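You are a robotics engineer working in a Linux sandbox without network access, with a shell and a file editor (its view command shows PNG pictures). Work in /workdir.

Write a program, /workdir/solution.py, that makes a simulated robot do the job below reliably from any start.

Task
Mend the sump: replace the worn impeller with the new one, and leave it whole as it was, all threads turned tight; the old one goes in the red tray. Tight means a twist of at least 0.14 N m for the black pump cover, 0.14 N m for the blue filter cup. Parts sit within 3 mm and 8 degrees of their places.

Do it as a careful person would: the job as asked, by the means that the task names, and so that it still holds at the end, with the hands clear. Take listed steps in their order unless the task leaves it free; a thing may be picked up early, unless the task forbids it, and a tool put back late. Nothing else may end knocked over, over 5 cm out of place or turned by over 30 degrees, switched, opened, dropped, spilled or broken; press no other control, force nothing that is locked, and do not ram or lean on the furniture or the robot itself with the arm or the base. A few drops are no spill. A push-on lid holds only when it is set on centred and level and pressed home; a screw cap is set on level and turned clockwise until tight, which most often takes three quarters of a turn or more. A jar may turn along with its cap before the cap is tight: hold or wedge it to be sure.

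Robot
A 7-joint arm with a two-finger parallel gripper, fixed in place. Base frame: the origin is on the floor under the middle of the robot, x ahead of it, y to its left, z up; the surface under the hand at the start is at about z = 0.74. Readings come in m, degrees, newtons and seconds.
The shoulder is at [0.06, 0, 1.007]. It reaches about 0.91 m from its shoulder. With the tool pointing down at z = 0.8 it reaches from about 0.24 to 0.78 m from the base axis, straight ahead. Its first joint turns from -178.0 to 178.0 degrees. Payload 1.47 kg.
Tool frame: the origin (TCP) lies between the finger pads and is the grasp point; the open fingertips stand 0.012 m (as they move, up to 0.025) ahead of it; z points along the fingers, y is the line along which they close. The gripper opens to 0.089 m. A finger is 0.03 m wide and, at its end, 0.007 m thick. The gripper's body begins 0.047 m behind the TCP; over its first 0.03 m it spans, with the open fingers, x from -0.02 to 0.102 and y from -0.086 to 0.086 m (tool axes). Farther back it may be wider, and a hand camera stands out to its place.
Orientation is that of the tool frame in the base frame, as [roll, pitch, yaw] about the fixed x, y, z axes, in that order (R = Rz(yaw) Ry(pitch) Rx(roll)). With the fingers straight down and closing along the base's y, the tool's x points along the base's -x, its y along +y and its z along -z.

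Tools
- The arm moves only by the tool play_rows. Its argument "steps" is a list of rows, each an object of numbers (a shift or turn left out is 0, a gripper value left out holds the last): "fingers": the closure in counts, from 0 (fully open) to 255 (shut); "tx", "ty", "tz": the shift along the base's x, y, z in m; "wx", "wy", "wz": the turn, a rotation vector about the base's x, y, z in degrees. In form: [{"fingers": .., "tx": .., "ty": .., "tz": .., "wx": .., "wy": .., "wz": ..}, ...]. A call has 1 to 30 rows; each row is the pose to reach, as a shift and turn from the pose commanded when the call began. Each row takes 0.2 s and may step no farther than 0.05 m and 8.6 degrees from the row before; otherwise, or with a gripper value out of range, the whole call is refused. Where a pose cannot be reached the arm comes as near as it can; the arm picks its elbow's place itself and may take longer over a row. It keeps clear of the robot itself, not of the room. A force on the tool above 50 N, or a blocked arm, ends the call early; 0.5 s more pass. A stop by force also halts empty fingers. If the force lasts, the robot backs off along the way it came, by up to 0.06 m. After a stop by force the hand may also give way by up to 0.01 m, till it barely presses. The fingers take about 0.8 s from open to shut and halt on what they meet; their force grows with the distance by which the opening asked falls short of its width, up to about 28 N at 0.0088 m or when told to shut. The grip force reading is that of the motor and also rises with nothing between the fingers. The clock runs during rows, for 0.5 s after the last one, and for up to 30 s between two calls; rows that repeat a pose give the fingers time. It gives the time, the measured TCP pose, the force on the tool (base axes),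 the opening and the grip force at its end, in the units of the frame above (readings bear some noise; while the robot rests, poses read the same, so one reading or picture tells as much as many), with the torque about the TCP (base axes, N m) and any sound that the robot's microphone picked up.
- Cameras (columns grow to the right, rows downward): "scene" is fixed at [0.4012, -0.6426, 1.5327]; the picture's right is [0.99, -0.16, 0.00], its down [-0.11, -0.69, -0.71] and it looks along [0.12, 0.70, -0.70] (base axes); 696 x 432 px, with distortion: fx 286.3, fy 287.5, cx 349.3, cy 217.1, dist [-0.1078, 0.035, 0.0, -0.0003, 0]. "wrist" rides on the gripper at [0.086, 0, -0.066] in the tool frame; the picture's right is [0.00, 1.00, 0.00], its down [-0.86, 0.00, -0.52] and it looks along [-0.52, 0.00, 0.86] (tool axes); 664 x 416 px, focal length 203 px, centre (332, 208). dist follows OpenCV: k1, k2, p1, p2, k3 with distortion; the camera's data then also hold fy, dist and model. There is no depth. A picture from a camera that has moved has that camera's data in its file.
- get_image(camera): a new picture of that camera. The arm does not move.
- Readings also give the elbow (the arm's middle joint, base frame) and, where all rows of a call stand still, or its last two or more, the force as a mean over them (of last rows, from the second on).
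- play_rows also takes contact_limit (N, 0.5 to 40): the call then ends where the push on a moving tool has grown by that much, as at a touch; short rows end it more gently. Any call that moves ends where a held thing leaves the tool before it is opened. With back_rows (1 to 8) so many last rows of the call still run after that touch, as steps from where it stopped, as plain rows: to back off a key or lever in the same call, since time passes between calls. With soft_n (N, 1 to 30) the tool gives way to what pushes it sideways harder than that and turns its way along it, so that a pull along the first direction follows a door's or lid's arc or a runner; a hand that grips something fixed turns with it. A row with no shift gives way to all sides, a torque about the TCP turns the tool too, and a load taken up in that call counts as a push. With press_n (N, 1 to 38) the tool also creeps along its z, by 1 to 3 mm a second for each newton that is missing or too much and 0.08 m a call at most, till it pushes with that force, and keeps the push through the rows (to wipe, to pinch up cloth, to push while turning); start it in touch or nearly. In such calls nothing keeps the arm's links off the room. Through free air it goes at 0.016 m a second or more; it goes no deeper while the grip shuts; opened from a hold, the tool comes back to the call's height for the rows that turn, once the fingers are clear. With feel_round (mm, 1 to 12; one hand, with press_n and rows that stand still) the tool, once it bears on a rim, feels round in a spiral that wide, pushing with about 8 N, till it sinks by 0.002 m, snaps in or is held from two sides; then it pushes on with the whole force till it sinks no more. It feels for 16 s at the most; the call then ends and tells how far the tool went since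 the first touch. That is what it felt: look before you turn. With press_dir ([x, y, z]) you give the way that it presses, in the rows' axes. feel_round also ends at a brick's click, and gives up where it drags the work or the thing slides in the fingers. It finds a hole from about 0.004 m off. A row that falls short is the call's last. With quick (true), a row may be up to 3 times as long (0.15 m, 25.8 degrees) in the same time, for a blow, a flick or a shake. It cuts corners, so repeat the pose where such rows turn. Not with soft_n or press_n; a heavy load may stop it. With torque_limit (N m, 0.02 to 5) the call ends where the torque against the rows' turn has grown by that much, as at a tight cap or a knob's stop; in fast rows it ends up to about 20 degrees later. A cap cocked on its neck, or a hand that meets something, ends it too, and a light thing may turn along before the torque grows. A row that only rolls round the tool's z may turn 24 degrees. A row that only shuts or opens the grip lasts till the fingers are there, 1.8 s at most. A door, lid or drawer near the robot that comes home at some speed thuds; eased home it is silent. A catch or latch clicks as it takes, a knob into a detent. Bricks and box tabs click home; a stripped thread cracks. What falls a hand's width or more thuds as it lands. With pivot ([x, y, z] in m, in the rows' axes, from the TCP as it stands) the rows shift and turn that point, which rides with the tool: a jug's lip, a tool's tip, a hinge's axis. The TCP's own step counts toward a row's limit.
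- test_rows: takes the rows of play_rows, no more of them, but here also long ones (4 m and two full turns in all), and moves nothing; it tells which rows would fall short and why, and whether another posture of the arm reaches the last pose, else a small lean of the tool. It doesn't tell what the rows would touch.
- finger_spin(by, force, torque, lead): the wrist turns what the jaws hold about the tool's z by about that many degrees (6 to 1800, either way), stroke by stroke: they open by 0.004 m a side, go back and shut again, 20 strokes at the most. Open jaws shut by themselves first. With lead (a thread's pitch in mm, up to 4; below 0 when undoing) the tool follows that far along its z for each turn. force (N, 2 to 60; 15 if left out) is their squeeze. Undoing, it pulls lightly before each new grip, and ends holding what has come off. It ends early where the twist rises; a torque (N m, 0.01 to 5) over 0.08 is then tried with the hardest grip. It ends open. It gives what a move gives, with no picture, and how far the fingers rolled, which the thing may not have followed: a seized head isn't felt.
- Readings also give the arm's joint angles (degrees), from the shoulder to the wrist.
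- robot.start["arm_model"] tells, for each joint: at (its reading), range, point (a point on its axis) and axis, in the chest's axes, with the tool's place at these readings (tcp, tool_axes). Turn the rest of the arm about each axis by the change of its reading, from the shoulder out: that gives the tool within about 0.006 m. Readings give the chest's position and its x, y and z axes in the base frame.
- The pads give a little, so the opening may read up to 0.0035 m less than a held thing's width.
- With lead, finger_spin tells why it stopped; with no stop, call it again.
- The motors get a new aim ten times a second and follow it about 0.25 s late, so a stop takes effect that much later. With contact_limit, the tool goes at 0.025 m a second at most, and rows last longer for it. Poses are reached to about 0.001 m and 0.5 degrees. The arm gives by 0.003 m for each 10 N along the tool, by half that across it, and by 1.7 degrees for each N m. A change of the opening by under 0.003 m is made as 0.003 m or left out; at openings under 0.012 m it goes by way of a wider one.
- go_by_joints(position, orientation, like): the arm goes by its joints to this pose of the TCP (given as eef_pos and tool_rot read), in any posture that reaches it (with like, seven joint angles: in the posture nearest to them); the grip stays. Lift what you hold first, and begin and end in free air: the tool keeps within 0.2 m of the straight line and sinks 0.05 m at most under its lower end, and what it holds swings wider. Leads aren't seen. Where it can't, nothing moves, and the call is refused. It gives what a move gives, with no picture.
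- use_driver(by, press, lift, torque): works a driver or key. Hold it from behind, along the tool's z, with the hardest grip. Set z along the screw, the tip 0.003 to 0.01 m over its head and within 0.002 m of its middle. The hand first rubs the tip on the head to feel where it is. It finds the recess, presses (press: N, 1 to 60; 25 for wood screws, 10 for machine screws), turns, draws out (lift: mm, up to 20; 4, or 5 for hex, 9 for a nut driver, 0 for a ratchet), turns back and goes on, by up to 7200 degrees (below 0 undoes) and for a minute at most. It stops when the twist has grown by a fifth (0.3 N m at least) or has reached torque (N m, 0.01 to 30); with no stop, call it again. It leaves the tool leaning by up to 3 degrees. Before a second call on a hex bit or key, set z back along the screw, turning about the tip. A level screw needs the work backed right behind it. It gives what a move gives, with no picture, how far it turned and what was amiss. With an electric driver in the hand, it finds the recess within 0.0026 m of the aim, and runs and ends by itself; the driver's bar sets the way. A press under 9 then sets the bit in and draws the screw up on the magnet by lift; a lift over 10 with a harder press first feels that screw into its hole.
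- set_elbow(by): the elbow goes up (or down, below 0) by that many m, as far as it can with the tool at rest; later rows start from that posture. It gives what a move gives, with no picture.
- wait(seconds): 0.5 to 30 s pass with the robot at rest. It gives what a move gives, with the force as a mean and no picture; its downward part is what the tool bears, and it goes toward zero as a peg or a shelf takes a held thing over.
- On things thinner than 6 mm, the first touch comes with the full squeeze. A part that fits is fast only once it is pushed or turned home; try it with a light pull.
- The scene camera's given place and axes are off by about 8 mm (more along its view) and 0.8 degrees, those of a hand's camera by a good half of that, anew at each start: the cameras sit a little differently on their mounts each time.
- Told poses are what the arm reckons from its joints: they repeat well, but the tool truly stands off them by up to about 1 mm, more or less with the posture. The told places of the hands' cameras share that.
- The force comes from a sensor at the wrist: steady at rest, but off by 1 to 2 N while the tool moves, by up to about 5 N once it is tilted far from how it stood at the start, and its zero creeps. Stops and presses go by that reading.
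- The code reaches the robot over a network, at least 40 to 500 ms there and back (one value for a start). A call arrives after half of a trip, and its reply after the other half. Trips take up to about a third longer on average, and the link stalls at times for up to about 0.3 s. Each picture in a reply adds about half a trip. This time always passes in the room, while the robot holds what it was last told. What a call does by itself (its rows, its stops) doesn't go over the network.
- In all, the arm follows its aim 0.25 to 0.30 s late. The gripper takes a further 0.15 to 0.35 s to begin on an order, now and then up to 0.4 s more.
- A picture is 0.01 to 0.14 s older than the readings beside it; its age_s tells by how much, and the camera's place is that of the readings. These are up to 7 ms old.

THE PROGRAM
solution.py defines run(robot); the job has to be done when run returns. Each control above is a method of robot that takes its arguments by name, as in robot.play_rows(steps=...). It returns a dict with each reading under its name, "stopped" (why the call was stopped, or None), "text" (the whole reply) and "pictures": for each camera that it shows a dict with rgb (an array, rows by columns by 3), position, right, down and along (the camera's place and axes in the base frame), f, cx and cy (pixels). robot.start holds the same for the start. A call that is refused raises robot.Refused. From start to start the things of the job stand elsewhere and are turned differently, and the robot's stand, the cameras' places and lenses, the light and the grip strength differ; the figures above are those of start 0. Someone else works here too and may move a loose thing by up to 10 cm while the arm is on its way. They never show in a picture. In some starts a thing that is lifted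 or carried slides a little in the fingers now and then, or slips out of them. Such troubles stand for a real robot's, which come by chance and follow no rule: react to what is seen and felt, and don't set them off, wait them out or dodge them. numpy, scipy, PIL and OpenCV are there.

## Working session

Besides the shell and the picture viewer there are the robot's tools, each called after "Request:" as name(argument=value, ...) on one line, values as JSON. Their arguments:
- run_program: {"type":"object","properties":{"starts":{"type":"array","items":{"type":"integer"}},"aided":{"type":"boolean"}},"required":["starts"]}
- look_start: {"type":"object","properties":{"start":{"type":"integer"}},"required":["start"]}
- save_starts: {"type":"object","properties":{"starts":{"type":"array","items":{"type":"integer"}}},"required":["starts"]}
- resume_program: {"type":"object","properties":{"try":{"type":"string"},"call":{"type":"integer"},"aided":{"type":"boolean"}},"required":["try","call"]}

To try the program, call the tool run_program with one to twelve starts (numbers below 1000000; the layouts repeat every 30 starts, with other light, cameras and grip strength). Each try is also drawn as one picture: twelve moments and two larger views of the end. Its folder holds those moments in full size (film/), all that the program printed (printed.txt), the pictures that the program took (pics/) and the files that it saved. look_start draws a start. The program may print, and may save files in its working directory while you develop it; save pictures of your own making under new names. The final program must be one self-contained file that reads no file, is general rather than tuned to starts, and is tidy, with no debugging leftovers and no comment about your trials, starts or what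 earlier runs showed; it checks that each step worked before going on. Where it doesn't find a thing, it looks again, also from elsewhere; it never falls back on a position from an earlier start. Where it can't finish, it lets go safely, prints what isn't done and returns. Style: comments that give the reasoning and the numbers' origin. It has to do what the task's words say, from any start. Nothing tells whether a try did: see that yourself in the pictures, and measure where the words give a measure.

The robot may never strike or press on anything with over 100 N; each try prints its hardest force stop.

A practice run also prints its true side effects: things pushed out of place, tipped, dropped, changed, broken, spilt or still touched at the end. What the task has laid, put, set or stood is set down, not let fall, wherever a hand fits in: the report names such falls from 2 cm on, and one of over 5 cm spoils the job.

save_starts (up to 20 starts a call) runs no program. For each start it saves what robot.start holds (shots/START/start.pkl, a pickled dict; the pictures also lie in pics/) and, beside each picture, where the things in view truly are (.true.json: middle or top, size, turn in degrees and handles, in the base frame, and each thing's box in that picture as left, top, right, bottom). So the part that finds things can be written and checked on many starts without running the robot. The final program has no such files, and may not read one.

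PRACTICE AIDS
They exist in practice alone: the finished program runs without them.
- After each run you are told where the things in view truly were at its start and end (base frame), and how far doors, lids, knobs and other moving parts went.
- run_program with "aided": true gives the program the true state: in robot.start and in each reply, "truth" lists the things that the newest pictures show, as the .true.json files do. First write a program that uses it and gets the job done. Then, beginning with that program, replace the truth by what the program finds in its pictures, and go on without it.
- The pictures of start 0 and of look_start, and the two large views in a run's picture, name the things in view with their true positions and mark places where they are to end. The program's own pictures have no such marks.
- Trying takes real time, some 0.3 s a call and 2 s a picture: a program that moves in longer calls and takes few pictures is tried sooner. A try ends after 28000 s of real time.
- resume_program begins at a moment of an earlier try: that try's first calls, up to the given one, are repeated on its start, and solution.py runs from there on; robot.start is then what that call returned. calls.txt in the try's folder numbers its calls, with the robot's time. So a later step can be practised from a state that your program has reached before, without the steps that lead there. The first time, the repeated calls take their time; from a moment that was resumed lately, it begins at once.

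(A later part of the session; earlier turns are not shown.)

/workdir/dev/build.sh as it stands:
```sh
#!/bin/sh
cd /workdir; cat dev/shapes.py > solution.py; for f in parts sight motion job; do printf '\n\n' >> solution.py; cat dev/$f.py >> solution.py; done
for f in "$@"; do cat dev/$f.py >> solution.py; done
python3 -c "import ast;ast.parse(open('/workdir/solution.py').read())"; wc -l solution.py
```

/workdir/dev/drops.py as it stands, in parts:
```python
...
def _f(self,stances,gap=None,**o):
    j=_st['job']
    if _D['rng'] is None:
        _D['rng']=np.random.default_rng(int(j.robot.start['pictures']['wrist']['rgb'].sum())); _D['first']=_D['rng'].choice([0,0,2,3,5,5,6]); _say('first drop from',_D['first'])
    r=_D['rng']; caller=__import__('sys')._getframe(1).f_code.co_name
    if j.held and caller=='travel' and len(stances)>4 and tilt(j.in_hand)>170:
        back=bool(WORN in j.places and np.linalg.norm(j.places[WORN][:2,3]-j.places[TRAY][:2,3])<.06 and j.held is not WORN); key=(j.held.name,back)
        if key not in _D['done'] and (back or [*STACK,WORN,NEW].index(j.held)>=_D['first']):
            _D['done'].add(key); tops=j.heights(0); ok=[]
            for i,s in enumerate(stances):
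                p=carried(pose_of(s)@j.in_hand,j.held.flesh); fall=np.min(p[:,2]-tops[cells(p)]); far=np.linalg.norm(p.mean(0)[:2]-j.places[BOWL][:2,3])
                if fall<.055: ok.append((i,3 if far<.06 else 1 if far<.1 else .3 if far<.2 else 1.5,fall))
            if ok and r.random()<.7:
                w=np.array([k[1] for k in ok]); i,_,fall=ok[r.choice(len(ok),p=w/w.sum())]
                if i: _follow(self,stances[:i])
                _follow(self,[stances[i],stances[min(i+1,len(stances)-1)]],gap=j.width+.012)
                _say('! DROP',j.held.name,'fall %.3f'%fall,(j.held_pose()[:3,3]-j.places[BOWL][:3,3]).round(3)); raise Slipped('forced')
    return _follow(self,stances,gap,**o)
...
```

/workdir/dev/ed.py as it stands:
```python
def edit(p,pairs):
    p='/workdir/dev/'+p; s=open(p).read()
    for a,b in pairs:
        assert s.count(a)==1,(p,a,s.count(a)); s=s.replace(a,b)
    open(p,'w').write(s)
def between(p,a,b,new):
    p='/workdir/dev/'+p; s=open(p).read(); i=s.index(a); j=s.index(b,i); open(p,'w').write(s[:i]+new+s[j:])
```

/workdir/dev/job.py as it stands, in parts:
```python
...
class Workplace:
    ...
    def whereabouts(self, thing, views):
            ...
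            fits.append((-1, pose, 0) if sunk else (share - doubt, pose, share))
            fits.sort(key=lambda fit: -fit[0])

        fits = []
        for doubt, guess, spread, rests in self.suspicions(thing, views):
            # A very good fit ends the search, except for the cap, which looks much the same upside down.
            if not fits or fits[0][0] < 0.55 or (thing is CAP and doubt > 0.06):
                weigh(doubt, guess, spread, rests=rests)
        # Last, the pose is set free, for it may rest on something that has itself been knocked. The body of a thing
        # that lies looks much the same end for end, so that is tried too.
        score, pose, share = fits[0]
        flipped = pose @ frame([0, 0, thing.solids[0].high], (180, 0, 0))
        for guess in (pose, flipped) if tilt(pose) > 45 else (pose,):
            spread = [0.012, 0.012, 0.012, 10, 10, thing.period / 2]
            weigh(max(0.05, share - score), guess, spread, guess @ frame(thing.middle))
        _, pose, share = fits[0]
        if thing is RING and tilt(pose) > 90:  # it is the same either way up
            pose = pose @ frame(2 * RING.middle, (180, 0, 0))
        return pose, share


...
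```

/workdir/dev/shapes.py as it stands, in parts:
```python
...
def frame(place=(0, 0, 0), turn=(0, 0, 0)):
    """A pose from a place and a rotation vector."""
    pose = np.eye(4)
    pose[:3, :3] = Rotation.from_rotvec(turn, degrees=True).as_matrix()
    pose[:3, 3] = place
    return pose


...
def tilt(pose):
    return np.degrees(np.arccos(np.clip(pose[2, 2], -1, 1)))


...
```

Request:
run_program(starts=[30,32,34,35], aided=true)

```text
start 30: the program ran to its end; ended at 298 s after 111 calls; force stops 0; side effects: none; picture: runs/032_start30/film.png
truly, at the start (base frame, m): new impeller middle [0.58, -0.467, 0.752], turned 61.0 degrees; steel screen middle [0.65, -0.26, 0.821], turned -90.0 degrees; yellow bearing ring middle [0.65, -0.26, 0.85], turned -90.0 degrees; grey spray arm middle [0.65, -0.26, 0.864], turned -90.0 degrees; black pump cover middle [0.65, -0.26, 0.83], turned -90.0 degrees; blue filter cup middle [0.584, -0.26, 0.805], turned -90.0 degrees; red hub cap middle [0.65, -0.26, 0.882], turned -90.0 degrees; sump tray top [0.76, 0.04, 0.744], turned -90.0 degrees
truly, at the end (base frame, m): new impeller middle [0.58, -0.467, 0.752], turned 61.0 degrees; steel screen middle [0.65, -0.26, 0.821], turned -90.0 degrees; grey spray arm middle [0.65, -0.26, 0.864], turned -90.0 degrees; black pump cover middle [0.65, -0.26, 0.83], turned -90.0 degrees; blue filter cup middle [0.584, -0.26, 0.805], turned -90.0 degrees; red hub cap middle [0.48, -0.11, 0.748], turned -90.0 degrees; sump tray top [0.76, 0.04, 0.744], turned -90.0 degrees; red tray middle [0.76, 0.04, 0.752], turned -90.0 degrees
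The sump is mended and whole; the worn impeller lies in the red tray.

start 32: the program ran to its end; ended at 255 s after 111 calls; force stops 0; side effects: none; picture: runs/032_start32/film.png
truly, at the start (base frame, m): new impeller middle [0.549, -0.4, 0.752], turned 24.0 degrees; steel screen middle [0.65, -0.26, 0.821], turned -90.0 degrees; yellow bearing ring middle [0.65, -0.26, 0.85], turned -90.0 degrees; grey spray arm middle [0.65, -0.26, 0.864], turned -90.0 degrees; black pump cover middle [0.65, -0.26, 0.83], turned -90.0 degrees; blue filter cup middle [0.584, -0.26, 0.805], turned -90.0 degrees; red hub cap middle [0.65, -0.26, 0.882], turned -90.0 degrees; sump tray top [0.76, 0.04, 0.744], turned -90.0 degrees
truly, at the end (base frame, m): new impeller middle [0.549, -0.4, 0.752], turned 24.0 degrees; steel screen middle [0.65, -0.26, 0.821], turned -90.0 degrees; grey spray arm middle [0.65, -0.261, 0.864], turned -90.0 degrees; black pump cover middle [0.65, -0.26, 0.83], turned -90.0 degrees; blue filter cup middle [0.584, -0.26, 0.805], turned -90.0 degrees; red hub cap middle [0.43, -0.21, 0.748], turned -90.0 degrees; red tray middle [0.76, 0.04, 0.752], turned -90.0 degrees
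The sump is mended and whole; the worn impeller lies in the red tray.

start 34: the program ran to its end; ended at 517 s after 188 calls; force stops 0; side effects: none; picture: runs/032_start34/film.png
truly, at the start (base frame, m): new impeller middle [0.607, -0.344, 0.752], turned 100.0 degrees; steel screen middle [0.65, -0.06, 0.821], turned -90.0 degrees; grey spray arm middle [0.65, -0.06, 0.864], turned -90.0 degrees; black pump cover middle [0.65, -0.06, 0.83], turned -90.0 degrees; blue filter cup middle [0.584, -0.06, 0.805], turned -90.0 degrees; red hub cap middle [0.65, -0.06, 0.882], turned -90.0 degrees; sump tray top [0.76, 0.24, 0.744], turned -90.0 degrees
truly, at the end (base frame, m): new impeller middle [0.607, -0.344, 0.752], turned 100.0 degrees; steel screen middle [0.65, -0.06, 0.821], turned -90.0 degrees; grey spray arm middle [0.65, -0.06, 0.864], turned -90.0 degrees; black pump cover middle [0.65, -0.06, 0.83], turned -90.0 degrees; blue filter cup middle [0.584, -0.06, 0.805], turned -90.0 degrees; red hub cap middle [0.48, 0.09, 0.748], turned -90.0 degrees; sump tray top [0.76, 0.24, 0.744], turned -90.0 degrees; red tray middle [0.76, 0.24, 0.752], turned -90.0 degrees; sump leaflet middle [0.855, -0.393, 0.873], turned -98.0 degrees
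Trouble: the grey spray arm does not sit right.
The sump is mended and whole; the worn impeller lies in the red tray.

start 35: the program ran to its end; ended at 393 s after 148 calls; force stops 0; side effects: none; picture: runs/032_start35/film.png
truly, at the start (base frame, m): new impeller middle [0.639, -0.499, 0.752], turned -24.0 degrees; steel screen middle [0.65, -0.26, 0.821], turned -90.0 degrees; yellow bearing ring middle [0.65, -0.26, 0.85], turned -90.0 degrees; grey spray arm middle [0.65, -0.26, 0.864], turned -90.0 degrees; black pump cover middle [0.65, -0.26, 0.83], turned -90.0 degrees; blue filter cup middle [0.584, -0.26, 0.805], turned -90.0 degrees; red hub cap middle [0.65, -0.26, 0.882], turned -90.0 degrees; sump tray top [0.76, 0.04, 0.744], turned -90.0 degrees
truly, at the end (base frame, m): new impeller middle [0.639, -0.499, 0.752], turned -24.0 degrees; steel screen middle [0.65, -0.26, 0.821], turned -90.0 degrees; yellow bearing ring middle [0.65, -0.26, 0.85], turned -90.0 degrees; grey spray arm middle [0.65, -0.261, 0.864], turned -90.0 degrees; black pump cover middle [0.65, -0.26, 0.83], turned -90.0 degrees; blue filter cup middle [0.584, -0.26, 0.805], turned -90.0 degrees; red hub cap middle [0.481, -0.109, 0.748], turned -90.0 degrees; red tray middle [0.76, 0.04, 0.752], turned -90.0 degrees; sump leaflet middle [0.829, -0.64, 0.873], turned -100.0 degrees
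The sump is mended and whole; the worn impeller lies in the red tray.
```

```bash
cd /workdir; for s in 30 32 34 35; do echo == $s; awk '/FLIP/{f=1} f{print}' runs/032_start$s/events.txt | grep -v "3 sp 0.13\|3 sp 0.003\|3 sp 0.05\|3 sp 0.012\|> plan" | cut -c1-175 | sed 's/ d \[[^]]*\]//' | head -$([ $s = 34 ] && echo 60 || echo 12); done; awk '$1>=57 && $1<=68' runs/032_start30/joints.txt | cut -c1-190
```

```text
== 30
[57 129] ! FLIP
[61 149]     {'contact_limit': 3.5} row 16: touch; the commanded pose now lies on the row's line [] [0.3896, -0.1362, 0.7695] [-0.1, -0.3, 0.6]
[62 150] > put_on grey spray arm
[69 164] < plan_grip [  0.3898   0.1342   0.77   -89.2284 -44.9994   1.6828   0.025 ] 
[72 196]   loc arm 1 sp 0.006 q 0.59 [0.389, 0.003, 0.7476] yaw -89.8 tilt 177.9 err [-1.0, 0.0, -0.4] y 90.0 t 180 0.5s
[76 204]   loc arm 1 sp 0.008 q 0.58 [0.3894, 0.0042, 0.7491] yaw -89.8 tilt 179.8 err [0.4, 1.2, 1.1] y 91.0 t 180 1.0s
[80 224]     {'contact_limit': 3.5} row 16: touch; the commanded pose now lies on the row's line [] [0.3906, -0.1339, 0.7695] [0.0, -0.4, 0.5]
[90 245] < plan_grip [  0.3846   0.0048   0.7663 -88.0622  -0.       0.       0.047 ] 
[93 259]   loc arm 1 sp 0.006 q 0.61 [0.3844, 0.0049, 0.7483] yaw -88.1 tilt 0.0 err [-0.6, -0.1, 0.3] y -88.0 t 0 0.6s
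[97 267]   loc arm 1 sp 0.004 q 0.58 [0.3844, 0.0047, 0.7483] yaw -87.7 tilt 0.0 err [0.4, -0.3, 0.3] y -88.0 t 0 0.4s
[101 276]   loc arm 1 sp 0.01 q 0.81 [0.6492, -0.2604, 0.906] yaw -90.2 tilt 0.2 err [-0.8, -0.4, -0.0] y -90.0 t 0 0.2s
[102 278] > sinks_to
== 32
[57 104] ! FLIP
[61 122]     {'contact_limit': 3.5} row 16: touch; the commanded pose now lies on the row's line [] [0.3987, -0.1149, 0.769] [0.4, 0.0, 0.0]
[62 124] > put_on grey spray arm
[69 135] < plan_grip [  0.3987   0.1551   0.7714 -93.8578 -45.5403  -5.985    0.025 ] 
[72 167]   loc arm 1 sp 0.006 q 0.55 [0.3998, 0.0259, 0.7492] yaw -90.4 tilt 171.9 err [-0.2, 2.9, 1.2] y 90.0 t 180 0.4s
[76 174]   loc arm 1 sp 0.008 q 0.62 [0.3997, 0.0243, 0.7482] yaw -90.0 tilt 178.7 err [-0.3, 1.3, 0.2] y 90.0 t 180 0.7s
[80 193]     {'contact_limit': 3.5} row 17: touch; the commanded pose now lies on the row's line [] [0.3953, -0.1093, 0.7698] [0.2, -0.2, -0.2]
[90 211] < plan_grip [  0.4162   0.0362   0.7659 -97.8589   0.       0.       0.047 ] 
[93 224]   loc arm 1 sp 0.006 q 0.60 [0.4161, 0.0363, 0.7479] yaw -97.6 tilt 0.0 err [0.1, 0.3, -0.1] y -98.0 t 0 0.4s
[97 230]   loc arm 1 sp 0.004 q 0.58 [0.4155, 0.0365, 0.7479] yaw -97.6 tilt 0.0 err [0.5, 0.5, -0.1] y -98.0 t 0 0.4s
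[101 237]   loc arm 1 sp 0.01 q 0.80 [0.6506, -0.2604, 0.9058] yaw -90.2 tilt 0.3 err [0.6, 0.6, -0.2] y -90.0 t 0 0.3s
[102 239] > sinks_to
== 34
[61 126] ! FLIP
[65 145]     {'contact_limit': 3.5} row 16: touch; the commanded pose now lies on the row's line [] [0.3889, -0.1359, 0.769] [0.2, -0.6, 1.0]
[66 146] > put_on grey spray arm
[75 164] < plan_grip [  0.3893   0.0016   0.766  -90.6931   0.       0.       0.047 ] 
[78 191]   loc arm 1 sp 0.006 q 0.33 [0.3895, 0.0028, 0.748] yaw -90.9 tilt 0.0 err [-0.5, 0.8, 0.0] y 89.0 t 180 0.4s
[82 198]   loc arm 1 sp 0.004 q 0.31 [0.3894, 0.0029, 0.748] yaw -91.1 tilt 0.0 err [0.4, 0.9, 0.0] y 89.0 t 180 0.4s
[85 204]   loc arm 1 sp 0.01 q 0.74 [0.6498, -0.061, 0.9057] yaw -90.2 tilt 0.1 err [-0.2, -0.0, -0.3] y 90.0 t 180 0.4s
[86 206] > sinks_to
[88 212]     {'contact_limit': 3.5} row 4: touch; the commanded pose now lies on the row's line, [] [0.6508, -0.0605, 0.8815] [-0.2, -0.5, 0.8]
[88 212] < sinks_to 1.0 left -0.0005
[89 214] > check_seat grey spray arm
[94 221]   loc arm 2 sp 0.004 q 0.30 [0.6498, -0.0607, 0.8633] yaw -90.3 tilt 2.5 err [-0.2, 0.3, -0.7] y 90.0 t 180 0.7s
[94 221] ! check_seat the grey spray arm does not sit right
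[94 221] ! put_on the grey spray arm does not sit right
[94 221] > put_on grey spray arm
[123 321] < plan_grip [  0.648   -0.0597   0.882  -89.6066  -0.4376  -5.717    0.047 ] 
[126 350]   loc arm 1 sp 0.006 q 0.41 [0.65, -0.0603, 0.8641] yaw -89.9 tilt 174.3 err [-0.0, 0.7, 0.1] y 90.0 t 180 0.3s
[130 357]   loc arm 1 sp 0.008 q 0.54 [0.6495, -0.0623, 0.8638] yaw -89.9 tilt 177.1 err [-0.5, -1.3, -0.2] y 90.0 t 180 0.6s
[134 366]   loc arm 1 sp 0.01 q 0.65 [0.3902, 0.0002, 0.7733] yaw 89.5 tilt 179.9 err [0.2, 1.2, 0.3] y -90.0 t 177 0.4s
[135 371]     {'contact_limit': 3.5} row 14: touch; the commanded pose now lies on the row's line [] [0.3913, -0.0019, 0.7664] [0.3, -0.6, -0.8]
[145 390]   loc arm 3 sp 0.015 q 0.60 [0.3894, -0.0017, 0.7475] yaw 89.6 tilt 179.1 err [-0.6, -0.7, -1.5] y -90.0 t 178 3.6s
[148 421]   loc arm 1 sp 0.015 q 0.60 [0.3894, -0.002, 0.7475] yaw 89.5 tilt 179.4 err [-0.6, -1.0, -1.5] y -90.0 t 178 0.4s
[148 421] < plan_grip [  0.3907   0.1297   0.7691 -90.22   -45.001    0.7903   0.025 ] 
[150 425]   loc arm 1 sp 0.006 q 0.60 [0.389, -0.0004, 0.7475] yaw 90.1 tilt 179.4 err [-1.0, 0.6, -1.5] y -90.0 t 178 0.3s
[154 432]   loc arm 1 sp 0.008 q 0.58 [0.3892, 0.0002, 0.748] yaw 90.3 tilt 178.9 err [-0.8, 1.2, 0.0] y -90.0 t 180 0.7s
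[158 451]     {'contact_limit': 3.5} row 16: touch; the commanded pose now lies on the row's line [] [0.3897, -0.1374, 0.7689] [0.2, -0.6, 1.0]
[166 465] < plan_grip [  0.3891  -0.001    0.766  -90.4378   0.       0.       0.047 ] 
[169 477]   loc arm 1 sp 0.006 q 0.62 [0.3894, -0.0007, 0.748] yaw 89.6 tilt 0.0 err [0.4, -0.7, 0.0] y 90.0 t 0 0.6s
[173 484]   loc arm 1 sp 0.004 q 0.60 [0.3892, -0.0004, 0.748] yaw 89.9 tilt 0.0 err [0.2, -0.4, 0.0] y 90.0 t 0 0.5s
[177 493]   loc arm 1 sp 0.01 q 0.76 [0.6501, -0.0618, 0.9057] yaw -90.7 tilt 0.1 err [0.1, 0.2, 0.7] y -90.0 t 0 0.2s
[178 495] > sinks_to
[180 501]     {'contact_limit': 3.5} row 4: touch; the commanded pose now lies on the row's line, [] [0.6507, -0.0608, 0.8818] [-0.1, -0.2, 0.6]
[180 501] < sinks_to 1.0 left -0.0001
[181 503] > check_seat grey spray arm
[187 515]   loc arm 2 sp 0.004 q 0.55 [0.6501, -0.0608, 0.8639] yaw -90.3 tilt 0.1 err [0.1, -0.8, -0.1] y -90.0 t 0 0.5s
== 35
[57 109] ! FLIP
[61 127]     {'contact_limit': 3.5} row 16: touch; the commanded pose now lies on the row's line [] [0.3909, -0.1362, 0.7697] [0.3, -0.2, 0.5]
[86 218]   loc arm 1 sp 0.015 q 0.59 [0.3899, -0.0016, 0.7484] yaw -90.2 tilt 178.0 err [-1.1, -1.6, 0.4] y 90.0 t 180 0.5s
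[86 218] < plan_grip [  0.3893  -0.0015   0.7663 -90.1725  -0.1947  -1.9676   0.047 ] 
[88 221]   loc arm 1 sp 0.006 q 0.56 [0.3903, -0.002, 0.7484] yaw -90.2 tilt 178.0 err [-0.7, -2.0, 0.4] y 90.0 t 180 0.5s
[92 226]   loc arm 1 sp 0.008 q 0.52 [0.3906, -0.0014, 0.7479] yaw -90.2 tilt 178.6 err [-0.4, -1.4, -0.1] y 90.0 t 180 0.6s
[96 235]   loc arm 1 sp 0.01 q 0.57 [0.3905, -0.2512, 0.7732] yaw 89.4 tilt 179.8 err [-0.5, -0.2, 0.2] y -90.0 t 178 0.2s
[97 239]     {'contact_limit': 3.5} row 15: touch; the commanded pose now lies on the row's line [] [0.3917, -0.2496, 0.7671] [0.0, -0.5, 0.1]
[99 242] > put_on grey spray arm
[106 257]   loc arm 3 sp 0.015 q 0.56 [0.3908, -0.2517, 0.7484] yaw 89.7 tilt 175.3 err [-0.2, -0.7, 0.4] y -90.0 t 180 2.5s
[106 257] < plan_grip [  0.3896  -0.1199   0.7705 -92.4363 -45.32    -3.9473   0.025 ] 
[109 288]   loc arm 1 sp 0.006 q 0.52 [0.3906, -0.251, 0.7483] yaw 89.9 tilt 174.7 err [-0.4, -0.0, 0.3] y -90.0 t 180 0.3s
58 play_rows [0.2, -25.8, 17.0, 134.7, 23.4, 67.8, 97.6] [0.3894, 0.1757, 1.013] [179.7, 14.8, -90.3] [-0.1, -0.6, -0.9] [0.11, -0.02, -0.01] 0.0267
59 play_rows [-5.0, -16.7, -19.7, 137.6, 41.5, 85.5, 53.4] [0.3893, 0.0297, 1.0011] [179.4, 52.5, -90.3] [0.2, -0.3, -0.3] [0.13, -0.03, -0.06] 0.0267
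60 play_rows [-9.4, 6.8, -22.5, 140.7, 29.0, 49.9, 35.9] [0.39, -0.1361, 0.7964] [179.7, 23.0, -90.2] [-0.3, -0.7, -0.4] [0.06, -0.02, -0.01] 0.0267
61 play_rows [-9.9, 11.4, -21.4, 140.7, 33.3, 46.6, 31.9] [0.3896, -0.1362, 0.7695] [179.8, 23.0, -90.2] [-0.1, -0.3, 0.6] [0.03, -0.05, -0.03] 0.0267
62 play_rows [-9.9, 11.4, -21.4, 140.7, 33.3, 46.6, 31.9] [0.3896, -0.1362, 0.7695] [179.7, 23.0, -90.3] [-0.1, -0.3, 0.4] [-0.01, -0.01, -0.02] 0.0429
63 play_rows [-9.4, 6.1, -22.6, 140.9, 28.6, 50.1, 36.4] [0.3893, -0.1354, 0.7995] [179.8, 23.0, -90.3] [0.1, -0.4, -0.3] [0.05, 0.01, -0.02] 0.0429
64 play_rows [-0.3, -22.6, 0.3, 150.7, -0.2, 51.8, 82.5] [0.3891, -0.0007, 0.9003] [-180.0, -0.2, -82.4] [0.0, -0.2, 0.1] [0.02, 0.01, 0.0] 0.0429
66 play_rows [14.7, -23.1, -14.4, 150.5, -7.1, 52.3, -7.0] [0.3894, 0.0005, 0.9] [180.0, 0.1, 12.9] [0.0, -0.3, 0.0] [0.04, -0.01, 0.0] 0.0429
68 play_rows [32.0, -26.3, -31.1, 150.2, -16.8, 53.7, -94.2] [0.3899, -0.0002, 0.9012] [179.8, 0.2, 107.8] [0.0, -0.3, 0.3] [0.03, 0.0, 0.0] 0.0429
```

View /workdir/runs/032_start34/film.png

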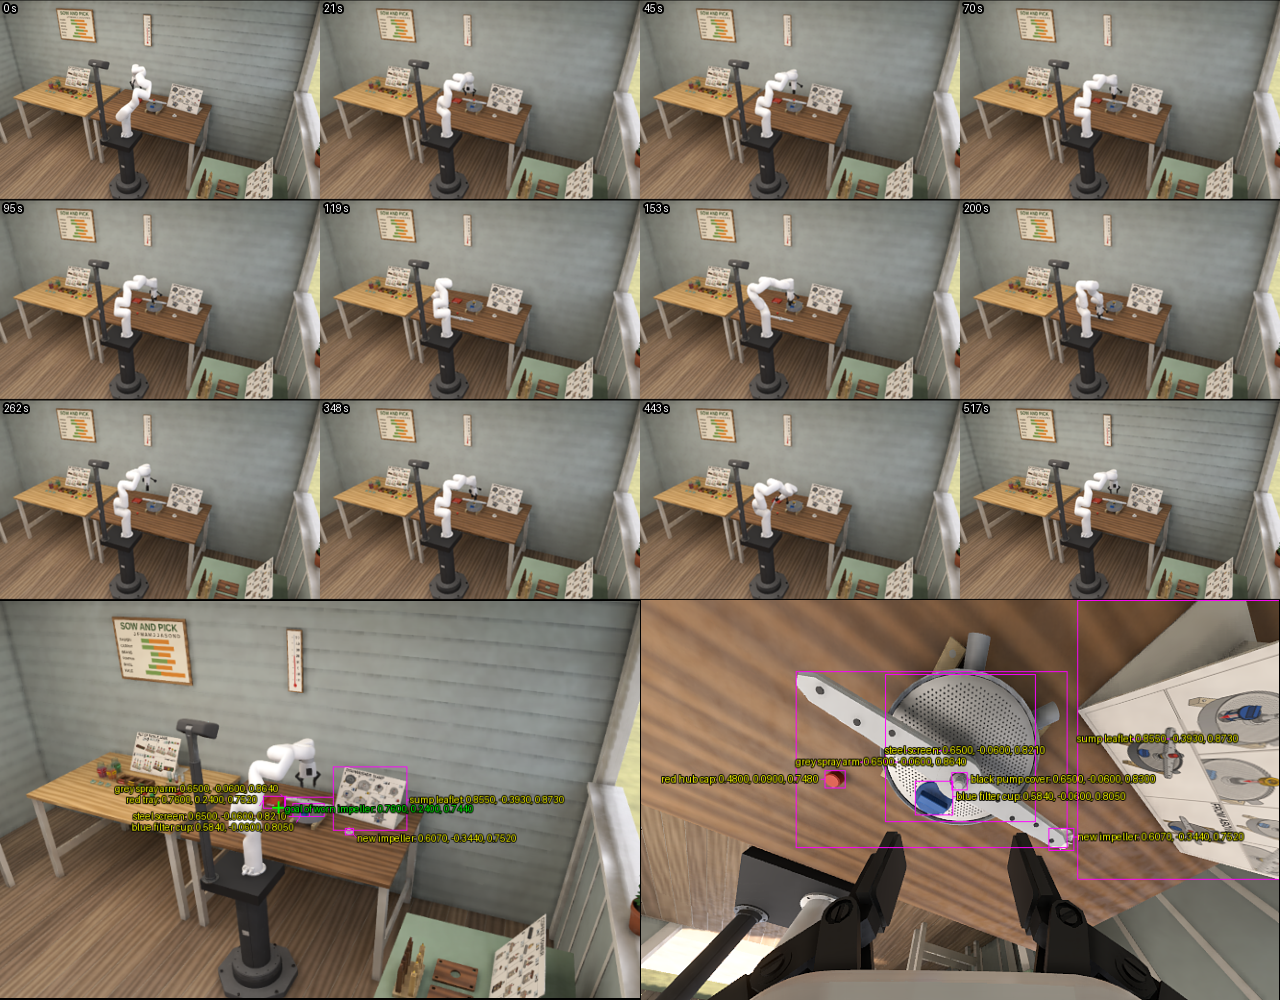

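```bash
cd /workdir; cat > /tmp/e.py <<'EOF'
exec(open('/workdir/dev/ed.py').read())
edit('job.py',[
('''        # Last, the pose is set free, for it may rest on something that has itself been knocked. The body of a thing
        # that lies looks much the same end for end, so that is tried too.
        score, pose, share = fits[0]
        flipped = pose @ frame([0, 0, thing.solids[0].high], (180, 0, 0))
        for guess in (pose, flipped) if tilt(pose) > 45 else (pose,):
''','''        # Last, the pose is set free, for it may rest on something that has itself been knocked. A thing's main body
        # looks much the same turned over, so that is tried too.
        score, pose, share = fits[0]
        for guess in (pose, pose @ frame([0, 0, thing.solids[0].high], (180, 0, 0))):
'''),
])
edit('drops.py',[("if fall<.055: ok.append((i,3 if far<.06 else 1 if far<.1 else .3 if far<.2 else 1.5,fall))","ok.append((i,2 if far<.06 else 2 if far<.16 else 1,fall))")])
EOF
python3 /tmp/e.py; sh dev/build.sh harness drops
```

```text
1612 solution.py
```

Request:
run_program(starts=[50,51,52,53,54,55,56,57,58,59], aided=true)

```text
start 50: the program ran to its end; ended at 1554 s after 718 calls; force stops 0; side effects: none; picture: runs/033_start50/film.png
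truly, at the start (base frame, m): new impeller middle [0.597, -0.456, 0.752], turned 153.0 degrees; steel screen middle [0.65, -0.26, 0.821], turned -90.0 degrees; yellow bearing ring middle [0.65, -0.26, 0.85], turned -90.0 degrees; grey spray arm middle [0.65, -0.26, 0.864], turned -90.0 degrees; black pump cover middle [0.65, -0.26, 0.83], turned -90.0 degrees; blue filter cup middle [0.584, -0.26, 0.805], turned -90.0 degrees; red hub cap middle [0.65, -0.26, 0.882], turned -90.0 degrees; sump tray top [0.76, 0.04, 0.744], turned -90.0 degrees
truly, at the end (base frame, m): steel screen middle [0.65, -0.26, 0.821], turned -90.0 degrees; grey spray arm middle [0.65, -0.261, 0.864], turned -90.0 degrees; blue filter cup middle [0.584, -0.26, 0.805], turned 92.0 degrees; red hub cap middle [0.65, -0.26, 0.882], turned -90.0 degrees; worn impeller middle [0.763, 0.04, 0.756], turned 3.0 degrees; sump tray top [0.76, 0.04, 0.744], turned -90.0 degrees; red tray middle [0.76, 0.04, 0.752], turned -90.0 degrees
The blue filter cup left the fingers.
The steel screen left the fingers.
The black pump cover left the fingers.
The black pump cover left the fingers.
The black pump cover is tight: 0.26 N m after 356 degrees.
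The steel screen left the fingers.
The blue filter cup left the fingers.
The blue filter cup is tight: 0.26 N m after 354 degrees.
The yellow bearing ring left the fingers.
The grey spray arm left the fingers.
The sump is mended and whole; the worn impeller lies in the red tray.

start 51: the program ran to its end; ended at 1662 s after 730 calls; force stops 0; side effects: none; picture: runs/033_start51/film.png
truly, at the start (base frame, m): new impeller middle [0.488, -0.371, 0.752], turned 66.0 degrees; steel screen middle [0.65, -0.26, 0.821], turned -90.0 degrees; yellow bearing ring middle [0.65, -0.26, 0.85], turned -90.0 degrees; grey spray arm middle [0.65, -0.26, 0.864], turned -90.0 degrees; black pump cover middle [0.65, -0.26, 0.83], turned -90.0 degrees; blue filter cup middle [0.584, -0.26, 0.805], turned -90.0 degrees; red hub cap middle [0.65, -0.26, 0.882], turned -90.0 degrees; sump tray top [0.76, 0.04, 0.744], turned -90.0 degrees
truly, at the end (base frame, m): steel screen middle [0.65, -0.26, 0.821], turned -90.0 degrees; yellow bearing ring middle [0.65, -0.261, 0.85], turned -90.0 degrees; grey spray arm middle [0.651, -0.26, 0.864], turned -90.0 degrees; black pump cover middle [0.65, -0.26, 0.83], turned -103.0 degrees; blue filter cup middle [0.584, -0.26, 0.805], turned 93.0 degrees; red hub cap middle [0.65, -0.26, 0.882], turned -85.0 degrees; worn impeller middle [0.761, 0.041, 0.756], turned 2.0 degrees; sump tray top [0.76, 0.04, 0.744], turned -90.0 degrees; red tray middle [0.76, 0.04, 0.752], turned -90.0 degrees
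The black pump cover left the fingers.
The black pump cover left the fingers.
The black pump cover is tight: 0.35 N m after 362 degrees.
The steel screen left the fingers.
The blue filter cup left the fingers.
Trouble: the blue filter cup is not to be found.
The blue filter cup is tight: 0.27 N m after 354 degrees.
The yellow bearing ring left the fingers.
The grey spray arm left the fingers.
The red hub cap left the fingers.
The sump is mended and whole; the worn impeller lies in the red tray.

start 52: the program ran to its end; ended at 2133 s after 863 calls; force stops 0; side effects: none; picture: runs/033_start52/film.png
truly, at the start (base frame, m): new impeller middle [0.525, -0.487, 0.752], turned -107.0 degrees; steel screen middle [0.65, -0.31, 0.821], turned -90.0 degrees; yellow bearing ring middle [0.65, -0.31, 0.85], turned -90.0 degrees; grey spray arm middle [0.65, -0.31, 0.864], turned -90.0 degrees; black pump cover middle [0.65, -0.31, 0.83], turned -90.0 degrees; blue filter cup middle [0.584, -0.31, 0.805], turned -90.0 degrees; red hub cap middle [0.65, -0.31, 0.882], turned -90.0 degrees; sump tray top [0.76, -0.01, 0.744], turned -90.0 degrees
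truly, at the end (base frame, m): steel screen middle [0.65, -0.31, 0.821], turned -90.0 degrees; yellow bearing ring middle [0.65, -0.311, 0.85], turned -66.0 degrees; grey spray arm middle [0.516, -0.356, 0.748], turned -88.0 degrees; black pump cover middle [0.65, -0.31, 0.83], turned -82.0 degrees; blue filter cup middle [0.584, -0.31, 0.805], turned -94.0 degrees; red hub cap middle [0.498, -0.087, 0.748], turned -150.0 degrees; worn impeller middle [0.759, -0.01, 0.756], turned -1.0 degrees; sump tray top [0.76, -0.01, 0.744], turned -90.0 degrees
The red hub cap left the fingers.
The red hub cap left the fingers.
The grey spray arm left the fingers.
The yellow bearing ring left the fingers.
The blue filter cup left the fingers.
Trouble: the blue filter cup has moved.
The steel screen left the fingers.
The black pump cover left the fingers.
The black pump cover left the fingers.
The black pump cover is tight: 0.27 N m after 362 degrees.
The blue filter cup left the fingers.
Trouble: something is in the way under the blue filter cup.
The blue filter cup is tight: 0.36 N m after 361 degrees.
The yellow bearing ring left the fingers.
The grey spray arm left the fingers.
Trouble: the fingers met something on their way to the grey spray arm.
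Trouble: the fingers met something on their way to the grey spray arm.
Trouble: the fingers met something on their way to the grey spray arm.
Trouble: the fingers met something on their way to the grey spray arm.
Trouble: the fingers met something on their way to the grey spray arm.
Giving up: the fingers met something on their way to the grey spray arm. Not done: fitting the grey spray arm; fitting the red hub cap and pressing it home; making sure that the worn impeller is still in the tray.

start 53: the program ran to its end; ended at 1480 s after 664 calls; force stops 0; side effects: none; picture: runs/033_start53/film.png
truly, at the start (base frame, m): new impeller middle [0.485, -0.537, 0.752], turned 166.0 degrees; steel screen middle [0.65, -0.36, 0.821], turned -90.0 degrees; grey spray arm middle [0.65, -0.36, 0.864], turned -90.0 degrees; black pump cover middle [0.65, -0.36, 0.83], turned -90.0 degrees; blue filter cup middle [0.584, -0.36, 0.805], turned -90.0 degrees; red hub cap middle [0.65, -0.36, 0.882], turned -90.0 degrees; sump tray top [0.76, -0.06, 0.744], turned -90.0 degrees
truly, at the end (base frame, m): steel screen middle [0.65, -0.36, 0.821], turned -91.0 degrees; yellow bearing ring middle [0.65, -0.361, 0.85], turned 136.0 degrees; grey spray arm middle [0.619, -0.361, 0.839], turned -88.0 degrees; black pump cover middle [0.65, -0.36, 0.83], turned 9.0 degrees; blue filter cup middle [0.584, -0.36, 0.805], turned 89.0 degrees; red hub cap middle [0.432, -0.315, 0.748], turned -82.0 degrees; worn impeller middle [0.761, -0.06, 0.756], turned -5.0 degrees; sump tray top [0.76, -0.06, 0.744], turned -90.0 degrees; red tray middle [0.76, -0.06, 0.752], turned -90.0 degrees
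The yellow bearing ring left the fingers.
The blue filter cup left the fingers.
The black pump cover left the fingers.
The new impeller left the fingers.
The black pump cover left the fingers.
The black pump cover is tight: 0.28 N m after 362 degrees.
The blue filter cup left the fingers.
The blue filter cup is tight: 0.26 N m after 356 degrees.
The yellow bearing ring left the fingers.
The grey spray arm left the fingers.
Trouble: the arm cannot bring the grey spray arm there.
Trouble: the arm cannot bring the grey spray arm there.
Trouble: the arm cannot bring the grey spray arm there.
Trouble: the arm cannot bring the grey spray arm there.
Trouble: the arm cannot bring the grey spray arm there.
Giving up: the arm cannot bring the grey spray arm there. Not done: fitting the grey spray arm; fitting the red hub cap and pressing it home; making sure that the worn impeller is still in the tray.

start 54: the program ran to its end; ended at 1474 s after 641 calls; force stops 0; side effects: none; picture: runs/033_start54/film.png
truly, at the start (base frame, m): new impeller middle [0.566, -0.497, 0.752], turned -144.0 degrees; steel screen middle [0.65, -0.26, 0.821], turned -90.0 degrees; yellow bearing ring middle [0.65, -0.26, 0.85], turned -90.0 degrees; grey spray arm middle [0.65, -0.26, 0.864], turned -90.0 degrees; black pump cover middle [0.65, -0.26, 0.83], turned -90.0 degrees; blue filter cup middle [0.584, -0.26, 0.805], turned -90.0 degrees; red hub cap middle [0.65, -0.26, 0.882], turned -90.0 degrees; sump tray top [0.76, 0.04, 0.744], turned -90.0 degrees
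truly, at the end (base frame, m): steel screen middle [0.65, -0.26, 0.821], turned -90.0 degrees; yellow bearing ring middle [0.65, -0.26, 0.85], turned -43.0 degrees; grey spray arm middle [0.65, -0.26, 0.864], turned -90.0 degrees; black pump cover middle [0.65, -0.26, 0.83], turned -94.0 degrees; blue filter cup middle [0.584, -0.26, 0.805], turned -88.0 degrees; red hub cap middle [0.65, -0.26, 0.882], turned -90.0 degrees; worn impeller middle [0.761, 0.041, 0.756], turned 3.0 degrees; sump tray top [0.76, 0.04, 0.744], turned -90.0 degrees; red tray middle [0.76, 0.04, 0.752], turned -90.0 degrees
The new impeller left the fingers.
The black pump cover is tight: 0.33 N m after 362 degrees.
The steel screen left the fingers.
Trouble: something is in the way under the steel screen.
Trouble: the fingers met something on their way to the blue filter cup.
The blue filter cup left the fingers.
The blue filter cup is tight: 0.26 N m after 355 degrees.
The yellow bearing ring left the fingers.
The grey spray arm left the fingers.
The red hub cap left the fingers.
The sump is mended and whole; the worn impeller lies in the red tray.

start 55: the program ran to its end; ended at 1159 s after 374 calls; force stops 0; side effects: none; picture: runs/033_start55/film.png
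truly, at the start (base frame, m): new impeller middle [0.499, -0.407, 0.752], turned -35.0 degrees; steel screen middle [0.65, -0.26, 0.821], turned -90.0 degrees; yellow bearing ring middle [0.65, -0.26, 0.85], turned -90.0 degrees; grey spray arm middle [0.65, -0.26, 0.864], turned -90.0 degrees; black pump cover middle [0.65, -0.26, 0.83], turned -90.0 degrees; blue filter cup middle [0.584, -0.26, 0.805], turned -90.0 degrees; red hub cap middle [0.65, -0.26, 0.882], turned -90.0 degrees; sump tray top [0.76, 0.04, 0.744], turned -90.0 degrees
truly, at the end (base frame, m): new impeller middle [0.65, -0.26, 0.79], turned -90.0 degrees; steel screen middle [0.479, 0.08, 0.749], turned -90.0 degrees; yellow bearing ring middle [0.61, -0.04, 0.746], turned -75.0 degrees; grey spray arm middle [0.34, -0.26, 0.748], turned -90.0 degrees; black pump cover middle [0.356, -0.59, 0.767], turned 81.0 degrees; blue filter cup middle [0.479, -0.108, 0.769], turned -90.0 degrees; red hub cap middle [0.43, -0.21, 0.748], turned -90.0 degrees; worn impeller middle [0.76, 0.04, 0.756], turned 3.0 degrees; sump tray top [0.76, 0.04, 0.744], turned -90.0 degrees; red tray middle [0.76, 0.04, 0.752], turned -90.0 degrees; sump leaflet middle [0.833, -0.635, 0.873], turned -87.0 degrees
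The new impeller left the fingers.
The black pump cover left the fingers.
Trouble: the black pump cover is not to be found.
Trouble: the black pump cover is not to be found.
Trouble: the black pump cover is not to be found.
Trouble: the black pump cover is not to be found.
Trouble: the black pump cover is not to be found.
Giving up: the black pump cover is not to be found. Not done: fitting the black pump cover; fitting the steel screen; fitting the blue filter cup; fitting the yellow bearing ring; fitting the grey spray arm; fitting the red hub cap and pressing it home; making sure that the worn impeller is still in the tray.

start 56: the program ran to its end; ended at 519 s after 189 calls; force stops 0; side effects: none; picture: runs/033_start56/film.png
truly, at the start (base frame, m): new impeller middle [0.548, -0.364, 0.752], turned -91.0 degrees; steel screen middle [0.65, -0.21, 0.821], turned -90.0 degrees; yellow bearing ring middle [0.65, -0.21, 0.85], turned -90.0 degrees; grey spray arm middle [0.65, -0.21, 0.864], turned -90.0 degrees; black pump cover middle [0.65, -0.21, 0.83], turned -90.0 degrees; blue filter cup middle [0.584, -0.21, 0.805], turned -90.0 degrees; red hub cap middle [0.65, -0.21, 0.882], turned -90.0 degrees; sump tray top [0.76, 0.09, 0.744], turned -90.0 degrees
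truly, at the end (base frame, m): new impeller middle [0.548, -0.364, 0.752], turned -91.0 degrees; steel screen middle [0.65, -0.21, 0.821], turned -90.0 degrees; yellow bearing ring middle [0.65, -0.21, 0.85], turned -90.0 degrees; grey spray arm middle [0.508, -0.3, 0.748], turned -98.0 degrees; black pump cover middle [0.65, -0.21, 0.83], turned -90.0 degrees; blue filter cup middle [0.584, -0.21, 0.805], turned -90.0 degrees; red hub cap middle [0.43, -0.11, 0.748], turned -90.0 degrees; sump tray top [0.76, 0.09, 0.744], turned -90.0 degrees
The red hub cap left the fingers.
Trouble: the fingers met something on their way to the red hub cap.
Trouble: the fingers met something on their way to the red hub cap.
The grey spray arm left the fingers.
Trouble: the fingers met something on their way to the grey spray arm.
Trouble: the fingers met something on their way to the grey spray arm.
Trouble: the fingers met something on their way to the grey spray arm.
Trouble: the fingers met something on their way to the grey spray arm.
Trouble: the fingers met something on their way to the grey spray arm.
Giving up: the fingers met something on their way to the grey spray arm. Not done: taking off the grey spray arm; taking off the yellow bearing ring; taking off the blue filter cup; taking off the steel screen; taking off the black pump cover; laying the worn impeller in the red tray; fitting the new impeller; fitting the black pump cover; fitting the steel screen; fitting the blue filter cup; fitting the yellow bearing ring; fitting the grey spray arm; fitting the red hub cap and pressing it home; making sure that the worn impeller is still in the tray.

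start 57: the program ran to its end; ended at 1950 s after 788 calls; force stops 0; side effects: none; picture: runs/033_start57/film.png
truly, at the start (base frame, m): new impeller middle [0.496, -0.268, 0.752], turned -174.0 degrees; steel screen middle [0.65, -0.26, 0.821], turned -90.0 degrees; yellow bearing ring middle [0.65, -0.26, 0.85], turned -90.0 degrees; grey spray arm middle [0.65, -0.26, 0.864], turned -90.0 degrees; black pump cover middle [0.65, -0.26, 0.83], turned -90.0 degrees; blue filter cup middle [0.584, -0.26, 0.805], turned -90.0 degrees; red hub cap middle [0.65, -0.26, 0.882], turned -90.0 degrees; sump tray top [0.76, 0.04, 0.744], turned -90.0 degrees
truly, at the end (base frame, m): steel screen middle [0.65, -0.26, 0.821], turned -90.0 degrees; yellow bearing ring middle [0.633, -0.146, 0.746], turned -81.0 degrees; grey spray arm middle [0.391, -0.221, 0.748], turned -90.0 degrees; black pump cover middle [0.65, -0.26, 0.83], turned 20.0 degrees; blue filter cup middle [0.584, -0.26, 0.805], turned -88.0 degrees; red hub cap middle [0.506, -0.1, 0.748], turned -84.0 degrees; worn impeller middle [0.759, 0.04, 0.756], turned 4.0 degrees; sump tray top [0.76, 0.04, 0.744], turned -90.0 degrees; red tray middle [0.76, 0.04, 0.752], turned -90.0 degrees
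The grey spray arm left the fingers.
The black pump cover left the fingers.
The new impeller left the fingers.
The black pump cover left the fingers.
Trouble: the fingers met something on their way to the black pump cover.
Trouble: the fingers met something on their way to the black pump cover.
Trouble: the fingers met something on their way to the black pump cover.
The black pump cover is tight: 0.26 N m after 356 degrees.
The steel screen left the fingers.
The blue filter cup left the fingers.
Trouble: the fingers met something on their way to the blue filter cup.
The blue filter cup is tight: 0.26 N m after 354 degrees.
The yellow bearing ring left the fingers.
Trouble: the fingers met something on their way to the yellow bearing ring.
Trouble: the fingers met something on their way to the yellow bearing ring.
Trouble: the fingers met something on their way to the yellow bearing ring.
Trouble: the fingers met something on their way to the yellow bearing ring.
Trouble: the fingers met something on their way to the yellow bearing ring.
Giving up: the fingers met something on their way to the yellow bearing ring. Not done: fitting the yellow bearing ring; fitting the grey spray arm; fitting the red hub cap and pressing it home; making sure that the worn impeller is still in the tray.

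start 58: the program ran to its end; ended at 541 s after 127 calls; force stops 0; side effects: none; picture: runs/033_start58/film.png
truly, at the start (base frame, m): new impeller middle [0.467, -0.412, 0.752], turned 179.0 degrees; steel screen middle [0.65, -0.26, 0.821], turned -90.0 degrees; yellow bearing ring middle [0.65, -0.26, 0.85], turned -90.0 degrees; grey spray arm middle [0.65, -0.26, 0.864], turned -90.0 degrees; black pump cover middle [0.65, -0.26, 0.83], turned -90.0 degrees; blue filter cup middle [0.584, -0.26, 0.805], turned -90.0 degrees; red hub cap middle [0.65, -0.26, 0.882], turned -90.0 degrees; sump tray top [0.76, 0.04, 0.744], turned -90.0 degrees
truly, at the end (base frame, m): new impeller middle [0.467, -0.412, 0.752], turned 179.0 degrees; steel screen middle [0.65, -0.26, 0.821], turned -90.0 degrees; yellow bearing ring middle [0.65, -0.26, 0.85], turned -92.0 degrees; grey spray arm middle [0.65, -0.261, 0.864], turned -96.0 degrees; black pump cover middle [0.65, -0.26, 0.83], turned -90.0 degrees; blue filter cup middle [0.584, -0.26, 0.805], turned -90.0 degrees; red hub cap middle [0.623, -0.24, 0.828], turned -45.0 degrees; sump tray top [0.76, 0.04, 0.744], turned -90.0 degrees; red tray middle [0.76, 0.04, 0.752], turned -90.0 degrees; sump leaflet middle [0.893, -0.533, 0.873], turned -97.0 degrees
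The red hub cap left the fingers.
Trouble: the red hub cap has moved.
Trouble: the red hub cap has moved.
Trouble: the red hub cap is not to be found.
Trouble: the red hub cap has moved.
Trouble: the fingers met something on their way to the red hub cap.
Giving up: the fingers met something on their way to the red hub cap. Not done: taking off the red hub cap; taking off the grey spray arm; taking off the yellow bearing ring; taking off the blue filter cup; taking off the steel screen; taking off the black pump cover; laying the worn impeller in the red tray; fitting the new impeller; fitting the black pump cover; fitting the steel screen; fitting the blue filter cup; fitting the yellow bearing ring; fitting the grey spray arm; fitting the red hub cap and pressing it home; making sure that the worn impeller is still in the tray.

start 59: the program ran to its end; ended at 1538 s after 727 calls; force stops 0; side effects: none; picture: runs/033_start59/film.png
truly, at the start (base frame, m): new impeller middle [0.547, -0.399, 0.752], turned 177.0 degrees; steel screen middle [0.65, -0.26, 0.821], turned -90.0 degrees; yellow bearing ring middle [0.65, -0.26, 0.85], turned -90.0 degrees; grey spray arm middle [0.65, -0.26, 0.864], turned -90.0 degrees; black pump cover middle [0.65, -0.26, 0.83], turned -90.0 degrees; blue filter cup middle [0.584, -0.26, 0.805], turned -90.0 degrees; red hub cap middle [0.65, -0.26, 0.882], turned -90.0 degrees; sump tray top [0.76, 0.04, 0.744], turned -90.0 degrees
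truly, at the end (base frame, m): steel screen middle [0.65, -0.26, 0.821], turned -90.0 degrees; yellow bearing ring middle [0.65, -0.261, 0.85], turned -91.0 degrees; grey spray arm middle [0.499, -0.295, 0.748], turned -94.0 degrees; black pump cover middle [0.65, -0.26, 0.83], turned 167.0 degrees; blue filter cup middle [0.584, -0.26, 0.805], turned 92.0 degrees; red hub cap middle [0.454, -0.046, 0.748], turned -46.0 degrees; worn impeller middle [0.76, 0.04, 0.756], turned 3.0 degrees; sump tray top [0.76, 0.04, 0.744], turned -90.0 degrees
The red hub cap left the fingers.
The yellow bearing ring left the fingers.
The blue filter cup left the fingers.
The steel screen left the fingers.
The black pump cover left the fingers.
The worn impeller left the fingers.
The new impeller left the fingers.
The new impeller left the fingers.
The black pump cover is tight: 0.26 N m after 355 degrees.
The steel screen left the fingers.
The blue filter cup left the fingers.
The blue filter cup is tight: 0.26 N m after 356 degrees.
The grey spray arm left the fingers.
Trouble: the fingers met something on their way to the grey spray arm.
Trouble: the fingers met something on their way to the grey spray arm.
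Trouble: the fingers met something on their way to the grey spray arm.
Trouble: the fingers met something on their way to the grey spray arm.
Trouble: the fingers met something on their way to the grey spray arm.
Giving up: the fingers met something on their way to the grey spray arm. Not done: fitting the grey spray arm; fitting the red hub cap and pressing it home; making sure that the worn impeller is still in the tray.
```

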